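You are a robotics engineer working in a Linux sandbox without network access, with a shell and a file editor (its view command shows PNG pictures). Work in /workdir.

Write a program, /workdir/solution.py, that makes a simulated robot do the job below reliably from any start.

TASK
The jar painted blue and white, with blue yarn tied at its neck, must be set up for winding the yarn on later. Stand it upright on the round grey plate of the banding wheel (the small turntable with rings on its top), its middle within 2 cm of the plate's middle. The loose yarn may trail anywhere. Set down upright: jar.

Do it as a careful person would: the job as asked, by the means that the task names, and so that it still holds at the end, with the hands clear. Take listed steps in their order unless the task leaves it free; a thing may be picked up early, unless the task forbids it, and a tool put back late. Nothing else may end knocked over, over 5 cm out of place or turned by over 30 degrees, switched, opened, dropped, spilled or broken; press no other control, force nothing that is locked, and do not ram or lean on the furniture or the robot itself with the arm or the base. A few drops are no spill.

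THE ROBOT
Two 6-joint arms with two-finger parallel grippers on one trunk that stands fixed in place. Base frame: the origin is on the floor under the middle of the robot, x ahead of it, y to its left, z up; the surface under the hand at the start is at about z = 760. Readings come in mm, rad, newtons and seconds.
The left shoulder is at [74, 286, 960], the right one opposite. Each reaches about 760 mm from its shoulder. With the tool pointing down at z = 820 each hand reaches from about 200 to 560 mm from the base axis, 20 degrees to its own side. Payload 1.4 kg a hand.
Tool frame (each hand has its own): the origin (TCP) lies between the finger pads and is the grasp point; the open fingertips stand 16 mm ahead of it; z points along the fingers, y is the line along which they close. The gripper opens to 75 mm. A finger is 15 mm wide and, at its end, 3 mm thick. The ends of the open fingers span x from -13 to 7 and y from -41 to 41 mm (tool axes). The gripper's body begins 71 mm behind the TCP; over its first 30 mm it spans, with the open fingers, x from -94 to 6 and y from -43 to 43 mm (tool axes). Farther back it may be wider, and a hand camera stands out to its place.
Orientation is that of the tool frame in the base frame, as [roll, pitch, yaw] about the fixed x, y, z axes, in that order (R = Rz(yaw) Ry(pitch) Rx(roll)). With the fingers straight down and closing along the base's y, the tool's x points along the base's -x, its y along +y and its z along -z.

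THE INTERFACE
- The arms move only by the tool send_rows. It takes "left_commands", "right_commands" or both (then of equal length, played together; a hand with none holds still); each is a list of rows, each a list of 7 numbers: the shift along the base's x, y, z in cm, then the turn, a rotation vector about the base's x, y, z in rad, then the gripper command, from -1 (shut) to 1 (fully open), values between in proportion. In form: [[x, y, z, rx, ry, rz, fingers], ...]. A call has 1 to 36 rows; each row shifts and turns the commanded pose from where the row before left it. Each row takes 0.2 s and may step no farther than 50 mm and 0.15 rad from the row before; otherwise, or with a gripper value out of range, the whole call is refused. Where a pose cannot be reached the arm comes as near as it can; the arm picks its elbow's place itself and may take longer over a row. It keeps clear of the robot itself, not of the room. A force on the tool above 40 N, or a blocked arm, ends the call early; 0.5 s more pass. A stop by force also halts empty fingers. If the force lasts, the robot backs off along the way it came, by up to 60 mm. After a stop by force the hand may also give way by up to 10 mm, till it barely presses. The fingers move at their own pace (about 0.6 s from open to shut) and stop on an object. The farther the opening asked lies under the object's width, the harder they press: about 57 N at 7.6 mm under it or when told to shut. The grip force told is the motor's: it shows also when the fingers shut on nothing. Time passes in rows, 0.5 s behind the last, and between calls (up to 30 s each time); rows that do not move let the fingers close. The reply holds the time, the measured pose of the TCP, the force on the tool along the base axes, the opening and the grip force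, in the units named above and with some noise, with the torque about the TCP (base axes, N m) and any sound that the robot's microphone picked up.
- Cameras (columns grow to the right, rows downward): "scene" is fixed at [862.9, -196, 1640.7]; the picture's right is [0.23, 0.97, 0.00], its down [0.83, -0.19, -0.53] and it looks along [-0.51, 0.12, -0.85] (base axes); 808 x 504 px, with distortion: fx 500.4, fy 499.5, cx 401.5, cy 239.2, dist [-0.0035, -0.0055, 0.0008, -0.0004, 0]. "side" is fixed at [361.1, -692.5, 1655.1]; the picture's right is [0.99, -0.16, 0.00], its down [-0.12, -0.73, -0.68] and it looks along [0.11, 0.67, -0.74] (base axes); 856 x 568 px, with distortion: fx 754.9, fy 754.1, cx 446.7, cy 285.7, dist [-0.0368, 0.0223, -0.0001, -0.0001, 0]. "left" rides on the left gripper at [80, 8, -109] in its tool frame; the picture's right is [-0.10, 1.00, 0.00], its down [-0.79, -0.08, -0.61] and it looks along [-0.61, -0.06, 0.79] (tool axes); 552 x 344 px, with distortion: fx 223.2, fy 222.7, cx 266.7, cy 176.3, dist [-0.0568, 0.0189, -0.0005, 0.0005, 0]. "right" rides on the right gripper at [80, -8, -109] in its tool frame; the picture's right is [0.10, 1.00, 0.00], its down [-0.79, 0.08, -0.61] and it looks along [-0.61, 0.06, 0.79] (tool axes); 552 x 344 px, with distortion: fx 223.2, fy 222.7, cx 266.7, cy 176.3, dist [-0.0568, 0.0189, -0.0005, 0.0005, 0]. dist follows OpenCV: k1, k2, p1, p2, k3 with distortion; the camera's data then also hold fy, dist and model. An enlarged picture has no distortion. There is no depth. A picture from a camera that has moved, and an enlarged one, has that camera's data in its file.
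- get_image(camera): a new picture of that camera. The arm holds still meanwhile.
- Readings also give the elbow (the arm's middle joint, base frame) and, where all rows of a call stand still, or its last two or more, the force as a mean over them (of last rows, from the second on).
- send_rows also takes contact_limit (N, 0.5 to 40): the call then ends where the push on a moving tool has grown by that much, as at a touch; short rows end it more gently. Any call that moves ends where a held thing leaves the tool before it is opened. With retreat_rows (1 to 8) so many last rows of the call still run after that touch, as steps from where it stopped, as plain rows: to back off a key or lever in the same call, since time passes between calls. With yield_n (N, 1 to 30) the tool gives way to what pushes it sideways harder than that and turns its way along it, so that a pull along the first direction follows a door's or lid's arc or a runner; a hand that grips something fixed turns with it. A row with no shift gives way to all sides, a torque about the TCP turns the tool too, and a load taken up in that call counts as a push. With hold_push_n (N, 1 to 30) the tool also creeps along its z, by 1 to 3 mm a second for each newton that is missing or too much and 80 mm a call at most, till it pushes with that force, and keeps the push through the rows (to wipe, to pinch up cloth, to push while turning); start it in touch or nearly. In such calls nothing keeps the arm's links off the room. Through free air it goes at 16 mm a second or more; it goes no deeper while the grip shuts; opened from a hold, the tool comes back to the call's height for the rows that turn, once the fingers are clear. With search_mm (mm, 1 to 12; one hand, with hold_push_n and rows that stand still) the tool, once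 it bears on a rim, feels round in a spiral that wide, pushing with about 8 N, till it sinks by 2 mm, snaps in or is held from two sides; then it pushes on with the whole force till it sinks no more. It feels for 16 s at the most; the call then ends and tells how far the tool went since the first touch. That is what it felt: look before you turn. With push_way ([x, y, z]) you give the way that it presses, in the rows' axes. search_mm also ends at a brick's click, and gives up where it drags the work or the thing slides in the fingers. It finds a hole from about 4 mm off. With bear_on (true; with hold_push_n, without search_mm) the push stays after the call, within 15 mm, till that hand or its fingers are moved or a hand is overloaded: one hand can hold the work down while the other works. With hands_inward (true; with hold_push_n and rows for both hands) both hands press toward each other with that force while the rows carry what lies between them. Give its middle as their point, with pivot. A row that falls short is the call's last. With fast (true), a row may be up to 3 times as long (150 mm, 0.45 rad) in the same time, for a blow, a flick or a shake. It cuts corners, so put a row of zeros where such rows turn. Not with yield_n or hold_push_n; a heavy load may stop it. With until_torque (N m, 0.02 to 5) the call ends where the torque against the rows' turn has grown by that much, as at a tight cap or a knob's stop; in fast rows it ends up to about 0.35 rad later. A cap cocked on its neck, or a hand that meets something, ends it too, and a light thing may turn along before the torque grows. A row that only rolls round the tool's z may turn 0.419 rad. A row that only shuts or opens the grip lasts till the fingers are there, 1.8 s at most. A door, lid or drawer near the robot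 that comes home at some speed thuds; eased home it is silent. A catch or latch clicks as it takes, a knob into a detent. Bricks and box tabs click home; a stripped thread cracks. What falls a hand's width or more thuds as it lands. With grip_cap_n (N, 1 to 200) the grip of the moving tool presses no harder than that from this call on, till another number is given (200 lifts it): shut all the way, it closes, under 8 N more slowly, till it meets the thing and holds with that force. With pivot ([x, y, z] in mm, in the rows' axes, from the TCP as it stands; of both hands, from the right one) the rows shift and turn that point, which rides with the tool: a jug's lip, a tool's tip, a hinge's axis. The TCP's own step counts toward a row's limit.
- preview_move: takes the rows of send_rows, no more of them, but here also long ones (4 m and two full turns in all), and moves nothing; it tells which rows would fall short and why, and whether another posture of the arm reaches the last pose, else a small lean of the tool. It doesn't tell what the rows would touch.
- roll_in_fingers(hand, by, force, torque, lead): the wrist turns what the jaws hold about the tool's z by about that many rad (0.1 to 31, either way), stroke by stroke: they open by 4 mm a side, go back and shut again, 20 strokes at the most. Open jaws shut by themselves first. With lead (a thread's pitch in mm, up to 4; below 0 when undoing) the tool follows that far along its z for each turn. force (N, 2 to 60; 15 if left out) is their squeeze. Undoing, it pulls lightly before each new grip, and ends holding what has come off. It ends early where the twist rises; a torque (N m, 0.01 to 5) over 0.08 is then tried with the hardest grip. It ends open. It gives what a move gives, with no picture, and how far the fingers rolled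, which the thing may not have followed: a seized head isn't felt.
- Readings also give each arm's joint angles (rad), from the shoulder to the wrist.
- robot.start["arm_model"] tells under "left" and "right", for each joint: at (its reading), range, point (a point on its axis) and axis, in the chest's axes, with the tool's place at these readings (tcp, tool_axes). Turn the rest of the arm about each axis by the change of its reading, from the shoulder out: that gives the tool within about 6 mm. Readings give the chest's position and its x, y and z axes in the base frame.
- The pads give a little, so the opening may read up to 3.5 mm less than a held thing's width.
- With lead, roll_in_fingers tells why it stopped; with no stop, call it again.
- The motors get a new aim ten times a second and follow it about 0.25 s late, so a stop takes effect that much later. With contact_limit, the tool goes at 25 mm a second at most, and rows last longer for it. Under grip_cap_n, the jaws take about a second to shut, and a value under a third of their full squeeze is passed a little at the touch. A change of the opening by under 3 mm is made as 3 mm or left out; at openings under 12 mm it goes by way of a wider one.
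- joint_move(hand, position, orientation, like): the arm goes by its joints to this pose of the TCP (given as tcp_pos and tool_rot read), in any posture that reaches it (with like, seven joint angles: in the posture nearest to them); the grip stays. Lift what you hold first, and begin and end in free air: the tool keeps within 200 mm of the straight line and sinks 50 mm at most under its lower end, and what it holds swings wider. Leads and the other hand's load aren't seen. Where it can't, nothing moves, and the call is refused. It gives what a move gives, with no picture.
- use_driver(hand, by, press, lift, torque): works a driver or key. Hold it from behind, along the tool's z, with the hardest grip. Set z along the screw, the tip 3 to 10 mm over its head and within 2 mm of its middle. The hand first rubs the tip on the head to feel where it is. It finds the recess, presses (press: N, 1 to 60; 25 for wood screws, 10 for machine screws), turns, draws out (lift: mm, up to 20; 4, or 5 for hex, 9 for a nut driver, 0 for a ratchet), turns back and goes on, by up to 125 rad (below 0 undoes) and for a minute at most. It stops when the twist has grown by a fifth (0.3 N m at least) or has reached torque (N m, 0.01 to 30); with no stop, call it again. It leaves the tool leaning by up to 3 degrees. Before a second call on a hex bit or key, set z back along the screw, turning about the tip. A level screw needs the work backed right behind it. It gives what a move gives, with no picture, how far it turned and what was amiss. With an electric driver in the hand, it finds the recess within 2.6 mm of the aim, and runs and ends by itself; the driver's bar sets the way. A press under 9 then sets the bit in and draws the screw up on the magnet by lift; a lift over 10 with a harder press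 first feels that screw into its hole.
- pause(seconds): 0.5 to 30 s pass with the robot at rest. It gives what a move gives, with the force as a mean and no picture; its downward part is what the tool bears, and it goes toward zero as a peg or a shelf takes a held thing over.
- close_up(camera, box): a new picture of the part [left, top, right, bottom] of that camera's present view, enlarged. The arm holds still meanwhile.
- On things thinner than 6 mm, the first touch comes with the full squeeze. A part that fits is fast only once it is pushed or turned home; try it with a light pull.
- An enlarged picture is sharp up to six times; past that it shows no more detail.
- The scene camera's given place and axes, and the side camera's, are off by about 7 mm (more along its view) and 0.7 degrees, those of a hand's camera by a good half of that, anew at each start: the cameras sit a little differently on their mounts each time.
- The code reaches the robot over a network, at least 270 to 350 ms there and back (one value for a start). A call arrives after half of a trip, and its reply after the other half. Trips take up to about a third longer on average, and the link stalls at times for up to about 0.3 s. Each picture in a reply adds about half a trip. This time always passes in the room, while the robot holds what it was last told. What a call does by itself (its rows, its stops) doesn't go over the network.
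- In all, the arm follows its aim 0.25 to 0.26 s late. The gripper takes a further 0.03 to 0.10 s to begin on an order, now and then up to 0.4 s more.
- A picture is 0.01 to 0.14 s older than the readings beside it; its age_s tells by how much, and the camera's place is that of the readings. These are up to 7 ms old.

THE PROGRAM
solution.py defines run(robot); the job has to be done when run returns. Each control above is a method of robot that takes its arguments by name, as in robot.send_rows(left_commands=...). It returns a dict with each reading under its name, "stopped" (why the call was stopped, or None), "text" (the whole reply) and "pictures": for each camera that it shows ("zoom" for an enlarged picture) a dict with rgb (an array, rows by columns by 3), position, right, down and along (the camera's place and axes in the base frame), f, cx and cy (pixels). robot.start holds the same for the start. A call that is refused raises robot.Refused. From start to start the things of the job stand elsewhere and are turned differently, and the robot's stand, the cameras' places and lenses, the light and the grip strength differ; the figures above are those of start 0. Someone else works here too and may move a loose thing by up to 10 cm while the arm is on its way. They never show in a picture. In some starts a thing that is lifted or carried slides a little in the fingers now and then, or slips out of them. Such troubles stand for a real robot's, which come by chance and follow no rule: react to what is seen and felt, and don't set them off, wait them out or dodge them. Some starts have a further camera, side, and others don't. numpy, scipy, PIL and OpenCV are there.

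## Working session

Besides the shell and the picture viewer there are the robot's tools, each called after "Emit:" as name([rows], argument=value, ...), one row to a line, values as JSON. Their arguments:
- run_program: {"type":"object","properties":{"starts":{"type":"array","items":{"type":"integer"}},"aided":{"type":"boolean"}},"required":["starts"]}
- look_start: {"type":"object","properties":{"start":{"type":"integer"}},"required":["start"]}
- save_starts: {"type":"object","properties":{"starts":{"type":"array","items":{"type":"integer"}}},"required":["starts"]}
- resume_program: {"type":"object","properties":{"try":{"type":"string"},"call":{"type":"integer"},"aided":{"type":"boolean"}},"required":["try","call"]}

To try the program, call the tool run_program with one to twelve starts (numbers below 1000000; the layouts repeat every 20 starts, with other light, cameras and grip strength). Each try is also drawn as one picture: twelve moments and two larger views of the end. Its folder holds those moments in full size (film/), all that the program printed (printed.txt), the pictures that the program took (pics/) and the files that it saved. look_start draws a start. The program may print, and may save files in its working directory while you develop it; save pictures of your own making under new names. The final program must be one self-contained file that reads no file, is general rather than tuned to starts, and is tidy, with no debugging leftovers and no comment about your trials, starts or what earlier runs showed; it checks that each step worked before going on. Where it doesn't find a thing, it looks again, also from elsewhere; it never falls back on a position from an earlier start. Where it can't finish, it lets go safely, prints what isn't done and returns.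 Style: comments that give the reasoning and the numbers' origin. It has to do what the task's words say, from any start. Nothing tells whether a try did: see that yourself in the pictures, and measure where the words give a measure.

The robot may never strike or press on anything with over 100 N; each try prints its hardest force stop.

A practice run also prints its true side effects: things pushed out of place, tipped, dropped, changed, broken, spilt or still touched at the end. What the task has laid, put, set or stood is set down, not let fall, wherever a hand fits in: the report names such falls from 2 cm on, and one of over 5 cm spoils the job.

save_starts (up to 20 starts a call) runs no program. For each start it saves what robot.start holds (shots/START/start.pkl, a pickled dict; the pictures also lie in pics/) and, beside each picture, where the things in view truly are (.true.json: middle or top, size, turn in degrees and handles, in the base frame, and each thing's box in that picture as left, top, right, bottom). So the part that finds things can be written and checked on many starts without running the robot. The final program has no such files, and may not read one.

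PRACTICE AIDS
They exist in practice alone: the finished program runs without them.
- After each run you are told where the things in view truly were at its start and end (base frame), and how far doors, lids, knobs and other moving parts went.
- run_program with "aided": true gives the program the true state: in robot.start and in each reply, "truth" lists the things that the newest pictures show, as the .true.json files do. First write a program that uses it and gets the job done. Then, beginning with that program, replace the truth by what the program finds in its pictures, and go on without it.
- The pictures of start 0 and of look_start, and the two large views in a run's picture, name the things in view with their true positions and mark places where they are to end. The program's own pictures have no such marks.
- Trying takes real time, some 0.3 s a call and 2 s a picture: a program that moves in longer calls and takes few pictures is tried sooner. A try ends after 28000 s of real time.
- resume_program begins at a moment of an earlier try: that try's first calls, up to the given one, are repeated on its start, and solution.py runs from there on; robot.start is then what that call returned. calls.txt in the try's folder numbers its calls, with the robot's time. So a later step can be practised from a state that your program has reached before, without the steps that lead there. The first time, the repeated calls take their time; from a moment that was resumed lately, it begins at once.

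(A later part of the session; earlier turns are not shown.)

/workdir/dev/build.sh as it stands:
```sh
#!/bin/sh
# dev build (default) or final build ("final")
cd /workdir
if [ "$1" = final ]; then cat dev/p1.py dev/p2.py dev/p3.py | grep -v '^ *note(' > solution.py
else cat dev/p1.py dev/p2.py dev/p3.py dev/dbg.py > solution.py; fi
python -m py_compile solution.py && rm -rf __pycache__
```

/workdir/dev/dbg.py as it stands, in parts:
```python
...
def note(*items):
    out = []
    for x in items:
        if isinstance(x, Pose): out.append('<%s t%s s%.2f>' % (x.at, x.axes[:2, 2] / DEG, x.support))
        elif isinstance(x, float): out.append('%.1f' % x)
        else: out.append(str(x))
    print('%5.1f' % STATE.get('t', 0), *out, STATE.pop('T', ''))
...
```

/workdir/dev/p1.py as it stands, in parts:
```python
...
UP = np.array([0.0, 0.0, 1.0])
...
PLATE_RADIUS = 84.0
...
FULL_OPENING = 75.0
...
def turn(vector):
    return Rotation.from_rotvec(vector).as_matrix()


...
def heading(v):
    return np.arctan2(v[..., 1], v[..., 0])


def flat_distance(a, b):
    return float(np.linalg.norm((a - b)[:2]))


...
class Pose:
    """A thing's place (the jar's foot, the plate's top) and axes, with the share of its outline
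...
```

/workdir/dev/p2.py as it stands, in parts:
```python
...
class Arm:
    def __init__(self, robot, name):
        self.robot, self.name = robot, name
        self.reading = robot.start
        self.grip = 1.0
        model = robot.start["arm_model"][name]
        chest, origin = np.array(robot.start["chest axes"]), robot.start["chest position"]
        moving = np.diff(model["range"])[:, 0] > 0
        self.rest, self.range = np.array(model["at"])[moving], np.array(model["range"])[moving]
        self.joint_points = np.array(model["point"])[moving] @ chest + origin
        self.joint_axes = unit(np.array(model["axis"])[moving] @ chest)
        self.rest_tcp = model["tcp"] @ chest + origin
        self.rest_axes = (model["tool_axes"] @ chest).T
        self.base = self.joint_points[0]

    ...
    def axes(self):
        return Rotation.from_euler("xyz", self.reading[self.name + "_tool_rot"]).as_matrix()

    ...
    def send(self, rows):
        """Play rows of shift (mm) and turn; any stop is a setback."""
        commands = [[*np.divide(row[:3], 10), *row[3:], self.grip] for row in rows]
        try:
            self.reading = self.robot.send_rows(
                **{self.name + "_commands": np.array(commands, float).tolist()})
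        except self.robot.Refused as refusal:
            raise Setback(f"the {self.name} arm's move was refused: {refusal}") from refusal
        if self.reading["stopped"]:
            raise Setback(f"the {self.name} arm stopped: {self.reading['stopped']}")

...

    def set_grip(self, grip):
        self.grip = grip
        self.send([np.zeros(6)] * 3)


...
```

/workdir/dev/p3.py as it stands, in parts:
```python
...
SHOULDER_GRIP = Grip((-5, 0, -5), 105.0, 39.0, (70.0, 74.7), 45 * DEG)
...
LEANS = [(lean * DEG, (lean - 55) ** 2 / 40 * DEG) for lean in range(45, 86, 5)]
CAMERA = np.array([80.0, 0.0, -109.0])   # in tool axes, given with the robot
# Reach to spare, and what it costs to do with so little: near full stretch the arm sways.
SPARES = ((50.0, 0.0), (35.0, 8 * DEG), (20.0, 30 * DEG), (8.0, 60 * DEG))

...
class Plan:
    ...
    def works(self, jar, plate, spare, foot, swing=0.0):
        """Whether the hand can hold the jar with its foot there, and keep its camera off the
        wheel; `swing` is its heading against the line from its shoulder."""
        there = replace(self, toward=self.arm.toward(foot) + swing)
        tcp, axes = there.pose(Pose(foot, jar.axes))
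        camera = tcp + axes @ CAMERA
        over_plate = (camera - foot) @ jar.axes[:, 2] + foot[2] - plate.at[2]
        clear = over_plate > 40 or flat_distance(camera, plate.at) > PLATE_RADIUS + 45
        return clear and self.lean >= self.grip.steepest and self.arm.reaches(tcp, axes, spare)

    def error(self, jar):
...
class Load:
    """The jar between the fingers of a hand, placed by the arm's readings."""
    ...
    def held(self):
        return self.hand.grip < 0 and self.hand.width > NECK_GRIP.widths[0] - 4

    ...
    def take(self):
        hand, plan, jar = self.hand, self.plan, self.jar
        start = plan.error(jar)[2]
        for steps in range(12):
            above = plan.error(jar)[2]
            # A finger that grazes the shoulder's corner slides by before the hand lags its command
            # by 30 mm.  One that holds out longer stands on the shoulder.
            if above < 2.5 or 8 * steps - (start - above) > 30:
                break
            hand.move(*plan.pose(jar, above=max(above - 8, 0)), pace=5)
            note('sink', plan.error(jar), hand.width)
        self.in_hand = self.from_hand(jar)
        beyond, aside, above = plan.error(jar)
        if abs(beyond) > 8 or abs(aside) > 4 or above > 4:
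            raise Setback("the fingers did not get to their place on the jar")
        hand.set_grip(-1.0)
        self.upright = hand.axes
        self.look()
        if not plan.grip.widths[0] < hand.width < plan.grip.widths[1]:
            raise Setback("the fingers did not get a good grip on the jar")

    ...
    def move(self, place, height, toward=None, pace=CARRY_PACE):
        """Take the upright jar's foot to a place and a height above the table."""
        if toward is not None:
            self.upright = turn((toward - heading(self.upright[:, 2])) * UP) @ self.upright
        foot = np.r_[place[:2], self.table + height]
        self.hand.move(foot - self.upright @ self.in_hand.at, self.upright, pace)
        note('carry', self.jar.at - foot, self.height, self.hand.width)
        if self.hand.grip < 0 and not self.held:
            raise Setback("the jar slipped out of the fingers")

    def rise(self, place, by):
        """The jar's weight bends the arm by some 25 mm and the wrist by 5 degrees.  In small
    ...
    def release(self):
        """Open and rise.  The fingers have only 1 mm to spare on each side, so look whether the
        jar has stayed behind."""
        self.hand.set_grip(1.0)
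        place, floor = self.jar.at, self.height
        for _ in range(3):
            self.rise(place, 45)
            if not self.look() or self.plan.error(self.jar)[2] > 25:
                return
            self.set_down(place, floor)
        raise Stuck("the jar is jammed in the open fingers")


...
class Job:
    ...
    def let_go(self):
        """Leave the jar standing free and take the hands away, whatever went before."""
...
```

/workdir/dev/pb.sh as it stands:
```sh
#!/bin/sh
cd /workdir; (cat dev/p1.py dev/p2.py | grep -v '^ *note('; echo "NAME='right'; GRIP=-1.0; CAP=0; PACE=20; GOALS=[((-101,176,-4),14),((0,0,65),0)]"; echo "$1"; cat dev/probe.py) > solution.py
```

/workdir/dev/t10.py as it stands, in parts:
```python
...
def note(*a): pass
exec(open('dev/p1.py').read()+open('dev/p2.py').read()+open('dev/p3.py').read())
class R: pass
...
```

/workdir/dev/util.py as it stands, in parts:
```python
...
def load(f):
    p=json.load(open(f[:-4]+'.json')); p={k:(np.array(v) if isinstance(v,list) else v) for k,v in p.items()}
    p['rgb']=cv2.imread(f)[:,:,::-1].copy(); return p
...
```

View /tmp/a.png

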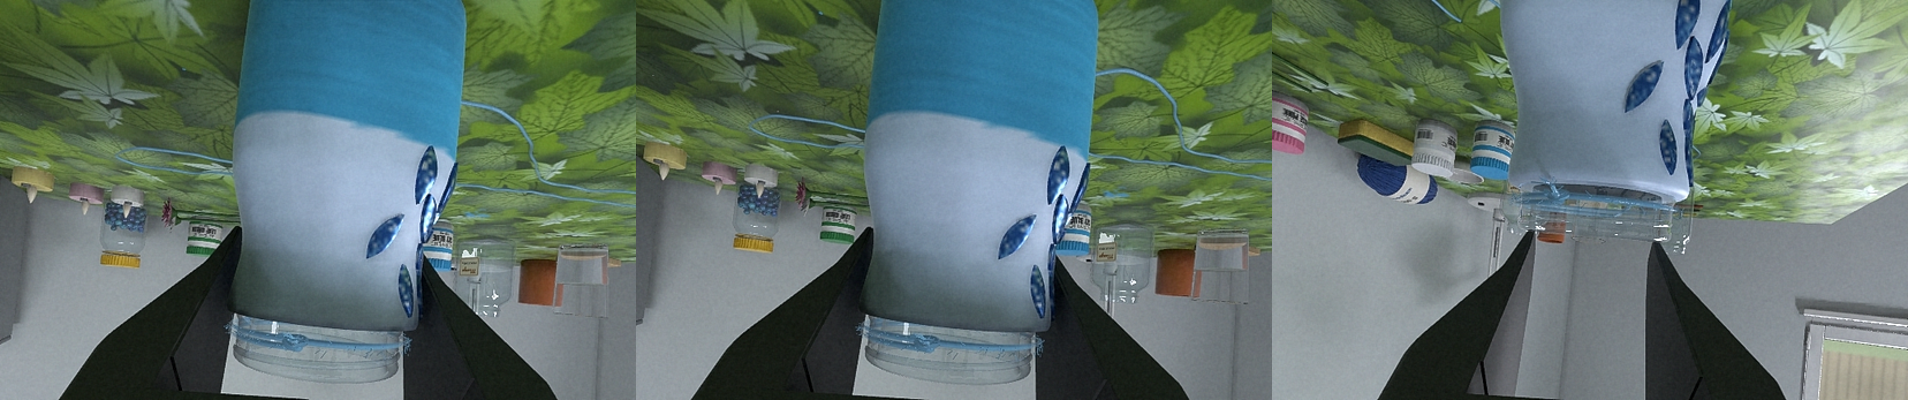

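Emit:
resume_program(try="039_start81157", call=50, aided=true)

```text
start 81157: the program ran to its end; ended at 92 s after 2 calls; force stops 0; side effects: jar is still touched; picture: runs/040_start81157/film.png
truly, at the start (base frame, mm): leaf-patterned jar middle [622.0, -119.0, 827.0], turned 149.0 degrees; banding wheel top [410.0, 14.0, 820.0], turned -135.0 degrees; banding wheel head middle [410.0, 14.0, 814.0], turned to -0.0 degrees (shut 0.0, open 360.0); banding wheel middle [410.0, 14.0, 781.0], turned -135.0 degrees; pearl flower middle [255.0, -459.0, 762.0], turned -135.0 degrees; pearl flower middle [269.0, -473.0, 762.0], turned -50.0 degrees; pearl flower middle [284.0, -487.0, 762.0], turned 35.0 degrees; pearl flower middle [257.0, -486.0, 762.0], turned -33.0 degrees; pearl flower middle [230.0, -484.0, 762.0], turned -101.0 degrees; pearl flower middle [271.0, -500.0, 762.0], turned 52.0 degrees; pearl flower middle [244.0, -498.0, 762.0], turned -16.0 degrees; backing card middle [244.0, -498.0, 760.0], turned -135.0 degrees; pearl flower middle [258.0, -513.0, 762.0], turned 69.0 degrees; pearl flower middle [231.0, -511.0, 762.0], turned 1.0 degrees; spare foam leaf middle [352.0, -519.0, 761.0], turned 15.0 degrees; pearl flower middle [245.0, -525.0, 762.0], turned 86.0 degrees
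truly, at the end (base frame, mm): leaf-patterned jar middle [618.0, -105.0, 882.0], turned -154.0 degrees; banding wheel top [410.0, 14.0, 820.0], turned -135.0 degrees; length of yarn middle [778.0, -80.0, 773.0]; banding wheel head middle [410.0, 14.0, 814.0], turned to -0.0 degrees (shut 0.0, open 360.0); banding wheel middle [410.0, 14.0, 781.0], turned -135.0 degrees; blue paint pot lid middle [990.0, -78.0, 818.0], turned -125.0 degrees; blue paint pot middle [990.0, -78.0, 790.0], turned -125.0 degrees; cloth daisy middle [935.0, -345.0, 781.0], turned -137.0 degrees
truly, parts that move: banding wheel head turns from 0 (shut) to 360 (open) degrees: -0 at the start, -0 to -0 on the way, -0 at the end
90.4 None [622.3, -99.6, 960.9] [3.115, 0.873, -2.746] 50.4 0.0
    {'name': 'leaf-patterned jar', 'centre': [618.0, -105.0, 882.0], 'size': [81.0, 81.0, 135.0], 'yaw': -154.0, 'tilt': 10, 'foot_top_z': [807.0, 957.0]}
```

```bash
cd /workdir; cat > solution.py <<'E'
import numpy as np
def run(robot):
    r = robot.start
    print('\n'.join(l for l in r['text'].split('\n') if not l.startswith(('left', 'chest'))))
    print(np.round(r['arm_model']['right']['range'], 2).tolist())
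    for t in r.get('truth', []):
        if t['name'] == 'leaf-patterned jar': print('   ', t)
    robot.get_image(camera='right'); robot.get_image(camera='side')
E
```

```text
(no output)
```

Emit:
resume_program(try="039_start81157", call=82, aided=true)

```text
start 81157: the program ran to its end; ended at 152 s after 2 calls; force stops 0; side effects: jar was dropped, not set down; leaf-patterned jar was let fall 13 cm into its place; picture: runs/041_start81157/film.png
truly, at the start (base frame, mm): leaf-patterned jar middle [622.0, -119.0, 827.0], turned 149.0 degrees; banding wheel top [410.0, 14.0, 820.0], turned -135.0 degrees; banding wheel head middle [410.0, 14.0, 814.0], turned to -0.0 degrees (shut 0.0, open 360.0); banding wheel middle [410.0, 14.0, 781.0], turned -135.0 degrees; pearl flower middle [255.0, -459.0, 762.0], turned -135.0 degrees; pearl flower middle [269.0, -473.0, 762.0], turned -50.0 degrees; pearl flower middle [284.0, -487.0, 762.0], turned 35.0 degrees; pearl flower middle [257.0, -486.0, 762.0], turned -33.0 degrees; pearl flower middle [230.0, -484.0, 762.0], turned -101.0 degrees; pearl flower middle [271.0, -500.0, 762.0], turned 52.0 degrees; pearl flower middle [244.0, -498.0, 762.0], turned -16.0 degrees; backing card middle [244.0, -498.0, 760.0], turned -135.0 degrees; pearl flower middle [258.0, -513.0, 762.0], turned 69.0 degrees; pearl flower middle [231.0, -511.0, 762.0], turned 1.0 degrees; spare foam leaf middle [352.0, -519.0, 761.0], turned 15.0 degrees; pearl flower middle [245.0, -525.0, 762.0], turned 86.0 degrees
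truly, at the end (base frame, mm): leaf-patterned jar middle [341.0, -285.0, 827.0], turned 171.0 degrees; banding wheel top [410.0, 14.0, 820.0], turned -135.0 degrees; pearl flower middle [255.0, -459.0, 762.0], turned -135.0 degrees; pearl flower middle [269.0, -473.0, 762.0], turned -50.0 degrees; pearl flower middle [284.0, -487.0, 762.0], turned 35.0 degrees; pearl flower middle [257.0, -486.0, 762.0], turned -33.0 degrees; pearl flower middle [271.0, -500.0, 762.0], turned 52.0 degrees; pearl flower middle [230.0, -484.0, 762.0], turned -101.0 degrees; pearl flower middle [244.0, -498.0, 762.0], turned -16.0 degrees; spare foam leaf middle [352.0, -519.0, 761.0], turned 15.0 degrees; backing card middle [244.0, -498.0, 760.0], turned -135.0 degrees; pearl flower middle [258.0, -513.0, 762.0], turned 69.0 degrees; pearl flower middle [231.0, -511.0, 762.0], turned 1.0 degrees; spare foam leaf middle [377.0, -539.0, 761.0], turned -40.0 degrees; pearl flower middle [245.0, -525.0, 762.0], turned 86.0 degrees; pearl flower middle [219.0, -524.0, 762.0], turned 18.0 degrees
truly, parts that move: banding wheel head turns from 0 (shut) to 360 (open) degrees: -0 at the start, -0 to -0 on the way, -0 at the end; glue gun switch slides from 0 (shut) to 13 (open) mm: 0 at the start, 0 to 0 on the way, 0 at the end
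time: 151.3
right_tcp_pos: [342.4, -288.3, 899.8]
right_tool_rot: [3.096, 0.92, 2.885]
right_wrist_force: [0.0, 0.7, 1.3]
right_wrist_torque: [-0.03, 0.0, -0.02]
right_width: 74.8
right_gripper_force: 0.0
right_joint angles: [0.173, -0.483, 0.0, 2.751, -0.014, 1.864, 0.267]
right_elbow: [-40.7, -317.9, 1194.0]
right joints allow a turn about the tool's z of: [1.745, -2.443]
[[-2.58, 3.02], [-1.54, 2.06], [0.0, 0.0], [0.03, 3.05], [-1.54, 1.54], [0.03, 3.11], [-2.06, 2.06]]
    {'name': 'leaf-patterned jar', 'centre': [341.0, -285.0, 827.0], 'size': [81.0, 81.0, 135.0], 'yaw': 171.0, 'tilt': 0, 'foot_top_z': [760.0, 895.0]}
```

```bash
cd /workdir; cp dev/p2.py dev/p2_039.py; cp dev/p3.py dev/p3_039.py; python - <<'E'
def edit(p, pairs):
    s=open(p).read()
    for a,b in pairs:
        assert s.count(a)==1,a
        s=s.replace(a,b)
    open(p,'w').write(s)
edit('dev/p2.py', [
("        self.grip = 1.0\n", "        self.opening = FULL_OPENING   # as asked; `width` is what the fingers have got to\n"),
("        commands = [[*np.divide(row[:3], 10), *row[3:], self.grip] for row in rows]\n",
 "        fingers = 2 * self.opening / FULL_OPENING - 1\n        commands = [[*np.divide(row[:3], 10), *row[3:], fingers] for row in rows]\n"),
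("    def set_grip(self, grip):\n        self.grip = grip\n", "    def set_opening(self, opening):\n        self.opening = min(opening, FULL_OPENING)\n"),
])
edit('dev/p3.py', [
("return self.hand.grip < 0 and self.hand.width", "return self.hand.opening == 0 and self.hand.width"),
("hand.set_grip(-1.0)", "hand.set_opening(0)"),
("if self.hand.grip < 0 and not self.held:", "if self.hand.opening == 0 and not self.held:"),
('''        """Open and rise.  The fingers have only 1 mm to spare on each side, so look whether the
        jar has stayed behind."""
        self.hand.set_grip(1.0)
''','''        """Loosen the fingers, rise, and only then open wide: after a slip their tips may stand in
        the jar's mouth (53 mm) and would hold it from within.  Round the shoulder they have only
        1 mm to spare on each side, so look whether the jar has stayed behind."""
        self.hand.set_opening(self.hand.width + 16)
'''),
('''[2] > 25:
                return
''','''[2] > 25:
                self.hand.set_opening(FULL_OPENING)
                return
'''),
('''        """Whether the hand can hold the jar with its foot there, and keep its camera off the
        wheel; `swing` is its heading against the line from its shoulder."""
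''','''        """Whether the hand can hold the jar with its foot there, and keep its camera off the wheel
        and off the arm's own base; `swing` is its heading against the line from its shoulder."""
'''),
('''> PLATE_RADIUS + 45
        return clear''','''> PLATE_RADIUS + 45
        clear &= flat_distance(camera, self.arm.base) > NEAREST
        return clear'''),
('''CAMERA = np.array([80.0, 0.0, -109.0])   # in tool axes, given with the robot
''','''CAMERA = np.array([80.0, 0.0, -109.0])   # in tool axes, given with the robot
NEAREST = 190.0                       # to the shoulder's axis; the arm balks at about 135 mm
'''),
])
E
grep -n "\.grip\b" dev/p2.py dev/p3.py | grep -v "plan.grip\|self.grip\.\(pad\|height\|steepest\)"
cat > dev/harness.py <<'E'

# ---- development only: go on from a moment just after a slip
_Job = Job
class Job(_Job):
    def __init__(self, robot):
        for c in ('scene', 'side', 'left', 'right'):
            try: robot.start['pictures'][c] = robot.get_image(camera=c)['pictures'][c]
            except Exception: pass
        super().__init__(robot)
        hand = [h for h in self.hands if h.width < 74][0]
        hand.opening, hand.out = 0, True
        lean = np.arccos(-hand.axes[2, 2])
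        plan = Plan(hand, SHOULDER_GRIP, heading(hand.axes[:, 2]), lean)
        jar = Pose(hand.tcp + hand.axes @ plan.grip.pad - 105 * UP, turn(plan.toward * UP))
        self.load = Load(plan, jar); self.load.table = 755.0; self.load.standing = False
        self.middle = np.array(MIDDLE, float)
        note('resumed', hand.tcp, hand.width)
        self.let_go()
        note('let go', hand.tcp, hand.width)
E
(cat dev/p1.py dev/p2.py dev/p3.py dev/dbg.py; echo "MIDDLE=(410,14,820)"; cat dev/harness.py) > solution.py
```

```text
(no output)
```

Emit:
resume_program(try="039_start81157", call=42, aided=true)

```text
start 81157: the program ran to its end; ended at 232 s after 109 calls; force stops 0; side effects: none; picture: runs/042_start81157/film.png
truly, at the start (base frame, mm): leaf-patterned jar middle [622.0, -119.0, 827.0], turned 149.0 degrees; banding wheel top [410.0, 14.0, 820.0], turned -135.0 degrees; banding wheel head middle [410.0, 14.0, 814.0], turned to -0.0 degrees (shut 0.0, open 360.0); banding wheel middle [410.0, 14.0, 781.0], turned -135.0 degrees; pearl flower middle [255.0, -459.0, 762.0], turned -135.0 degrees; pearl flower middle [269.0, -473.0, 762.0], turned -50.0 degrees; pearl flower middle [284.0, -487.0, 762.0], turned 35.0 degrees; pearl flower middle [257.0, -486.0, 762.0], turned -33.0 degrees; pearl flower middle [230.0, -484.0, 762.0], turned -101.0 degrees; pearl flower middle [271.0, -500.0, 762.0], turned 52.0 degrees; pearl flower middle [244.0, -498.0, 762.0], turned -16.0 degrees; backing card middle [244.0, -498.0, 760.0], turned -135.0 degrees; pearl flower middle [258.0, -513.0, 762.0], turned 69.0 degrees; pearl flower middle [231.0, -511.0, 762.0], turned 1.0 degrees; spare foam leaf middle [352.0, -519.0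, 761.0], turned 15.0 degrees; pearl flower middle [245.0, -525.0, 762.0], turned 86.0 degrees
truly, at the end (base frame, mm): leaf-patterned jar middle [410.0, 17.0, 888.0], turned -136.0 degrees; banding wheel top [410.0, 14.0, 820.0], turned -134.0 degrees; pearl flower middle [243.0, -472.0, 762.0], turned -118.0 degrees; pearl flower middle [257.0, -486.0, 762.0], turned -33.0 degrees; pearl flower middle [255.0, -459.0, 762.0], turned -135.0 degrees; pearl flower middle [230.0, -484.0, 762.0], turned -101.0 degrees; pearl flower middle [269.0, -473.0, 762.0], turned -50.0 degrees; pearl flower middle [244.0, -498.0, 762.0], turned -16.0 degrees; pearl flower middle [271.0, -500.0, 762.0], turned 52.0 degrees; pearl flower middle [217.0, -497.0, 762.0], turned -84.0 degrees; pearl flower middle [231.0, -511.0, 762.0], turned 1.0 degrees; backing card middle [244.0, -498.0, 760.0], turned -135.0 degrees; pearl flower middle [284.0, -487.0, 762.0], turned 35.0 degrees; pearl flower middle [258.0, -513.0, 762.0], turned 69.0 degrees; pearl flower middle [245.0, -525.0, 762.0], turned 86.0 degrees; pearl flower middle [204.0, -510.0, 762.0], turned -67.0 degrees
truly, parts that move: banding wheel head turns from 0 (shut) to 360 (open) degrees: -0 at the start, -0 to 2.2 on the way, 1.2 at the end; white tea light button slides from 0 (shut) to 2 (open) mm: -0 at the start, -0 to -0 on the way, -0 at the end; glue gun switch slides from 0 (shut) to 13 (open) mm: 0 at the start, 0 to 0 on the way, 0 at the end
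Done: the jar stands 1 mm from the plate's middle.
```

```bash
cd /workdir; head -32 runs/042_start81157/trace.txt | cut -c1-170
```

```text
  0.0 resumed [ 610.  -105.7  907.4] 0.0 T[603.0, -99.0] 760.0 0
 73.7 carry [ -4.1  -1.3 -10.6] 55.8 16.1 T[603.0, -99.0] 760.0 0
 75.4 carry [ 1.5 -0.3  0.9] 68.7 16.1 T[603.0, -99.0] 760.0 0
 77.0 carry [-0.3 -0.5 -2.7] 78.0 16.1 T[603.0, -99.0] 760.0 0
 78.7 carry [-0.6 -0.1 -0.7] 89.3 16.1 T[603.0, -99.0] 760.0 0
 80.3 carry [1.  0.4 2.1] 103.4 16.1 T[603.0, -99.0] 760.0 0
 80.3 track <[ 608.2 -109.   852.4] t[-0.2 -0.1] s0.05> [-1.8 -3.7 -6. ] T[603.0, -99.0] 760.0 0
 80.3 look None 16.1 
 96.8 let go [ 246.9 -467.6 1022.3] 74.8 T[603.0, -99.0] 760.0 0
 96.8 plate scene <[431.1   4.6 820.6] t[-0.3 -0. ] s0.93> <[431.1   5.2 820.1] t[-0.5  0.2] s0.96> T[603.0, -99.0] 760.0 0
 96.8 plate side <[398.2  14.4 827.7] t[ 0.3 -0.4] s0.91> <[399.5  12.8 829.1] t[ 0.2 -0.1] s0.96> T[603.0, -99.0] 760.0 0
 96.8 survey <[ 625.8 -108.2  759.6] t[-0.8  0.2] s0.83> <[431.1   5.2 820.1] t[-0.5  0.2] s0.96> <[592.7 -98.2 762.4] t[0.3 0.6] s0.79> <[399.5  12.8 829.1] t[ 0.2 -0.1]
 96.8 sided 114.4 
108.6 track <[599.2 -96.8 753.1] t[ 2.3 -1.3] s0.81> [-2.8 -1.2  2.4] T[603.0, -99.0] 760.0 0
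108.6 far <[599.2 -96.8 753.1] t[ 2.3 -1.3] s0.81> [-0.6  0.8 -0.7] 0.8 
108.6 sided 136.5 
108.6 plan right 105.0 50.0 -24.7 None 
114.7 track <[602.6 -95.2 754.4] t[ 1.2 -2. ] s0.72> [1.3 0.1 1.2] T[603.0, -99.0] 760.0 0
114.7 approach 90 [-86.6   2.1  71.5] yaw -1 
118.1 track <[604.3 -96.5 754.7] t[ 0.9 -2.3] s0.78> [ 1.1 -2.   0.3] T[603.0, -99.0] 760.0 0
118.1 approach 45 [-48.9   3.8  51.6] yaw -0 
121.1 track <[604.4 -96.  755.1] t[ 0.9 -1.9] s0.77> [0.1 1.3 0.5] T[603.0, -99.0] 760.0 0
121.1 approach 18 [-18.8  -0.9  45.6] yaw -3 
123.4 track <[603.7 -95.2 755.5] t[ 1. -2.] s0.74> [-0.5  0.8  0.3] T[603.0, -99.0] 760.0 0
123.4 approach 3 [-0.9  0.5 42.6] yaw -2 
125.6 sink [-0.6 -0.9 34.3] 74.8 T[603.0, -99.0] 760.0 0
127.2 sink [ 0.4 -0.1 27.7] 74.8 T[603.0, -99.0] 760.0 0
128.9 sink [ 3.5  0.5 22.6] 74.8 T[603.0, -99.0] 760.0 0
130.5 sink [ 0.9 -0.  13.4] 75.0 T[603.0, -99.0] 760.0 0
132.2 sink [-0.4 -0.1  6.6] 74.8 T[603.0, -99.0] 760.0 0
133.8 sink [-0.7 -0.6 -0.2] 74.8 T[603.0, -100.0] 760.0 0
135.5 track <[603.4 -96.  755.6] t[ 1.  -2.3] s0.66> [-0.5 -0.9  0.5] T[603.0, -101.0] 760.0 0
```

```bash
cd /workdir; dev/build.sh
```

```text
(no output)
```

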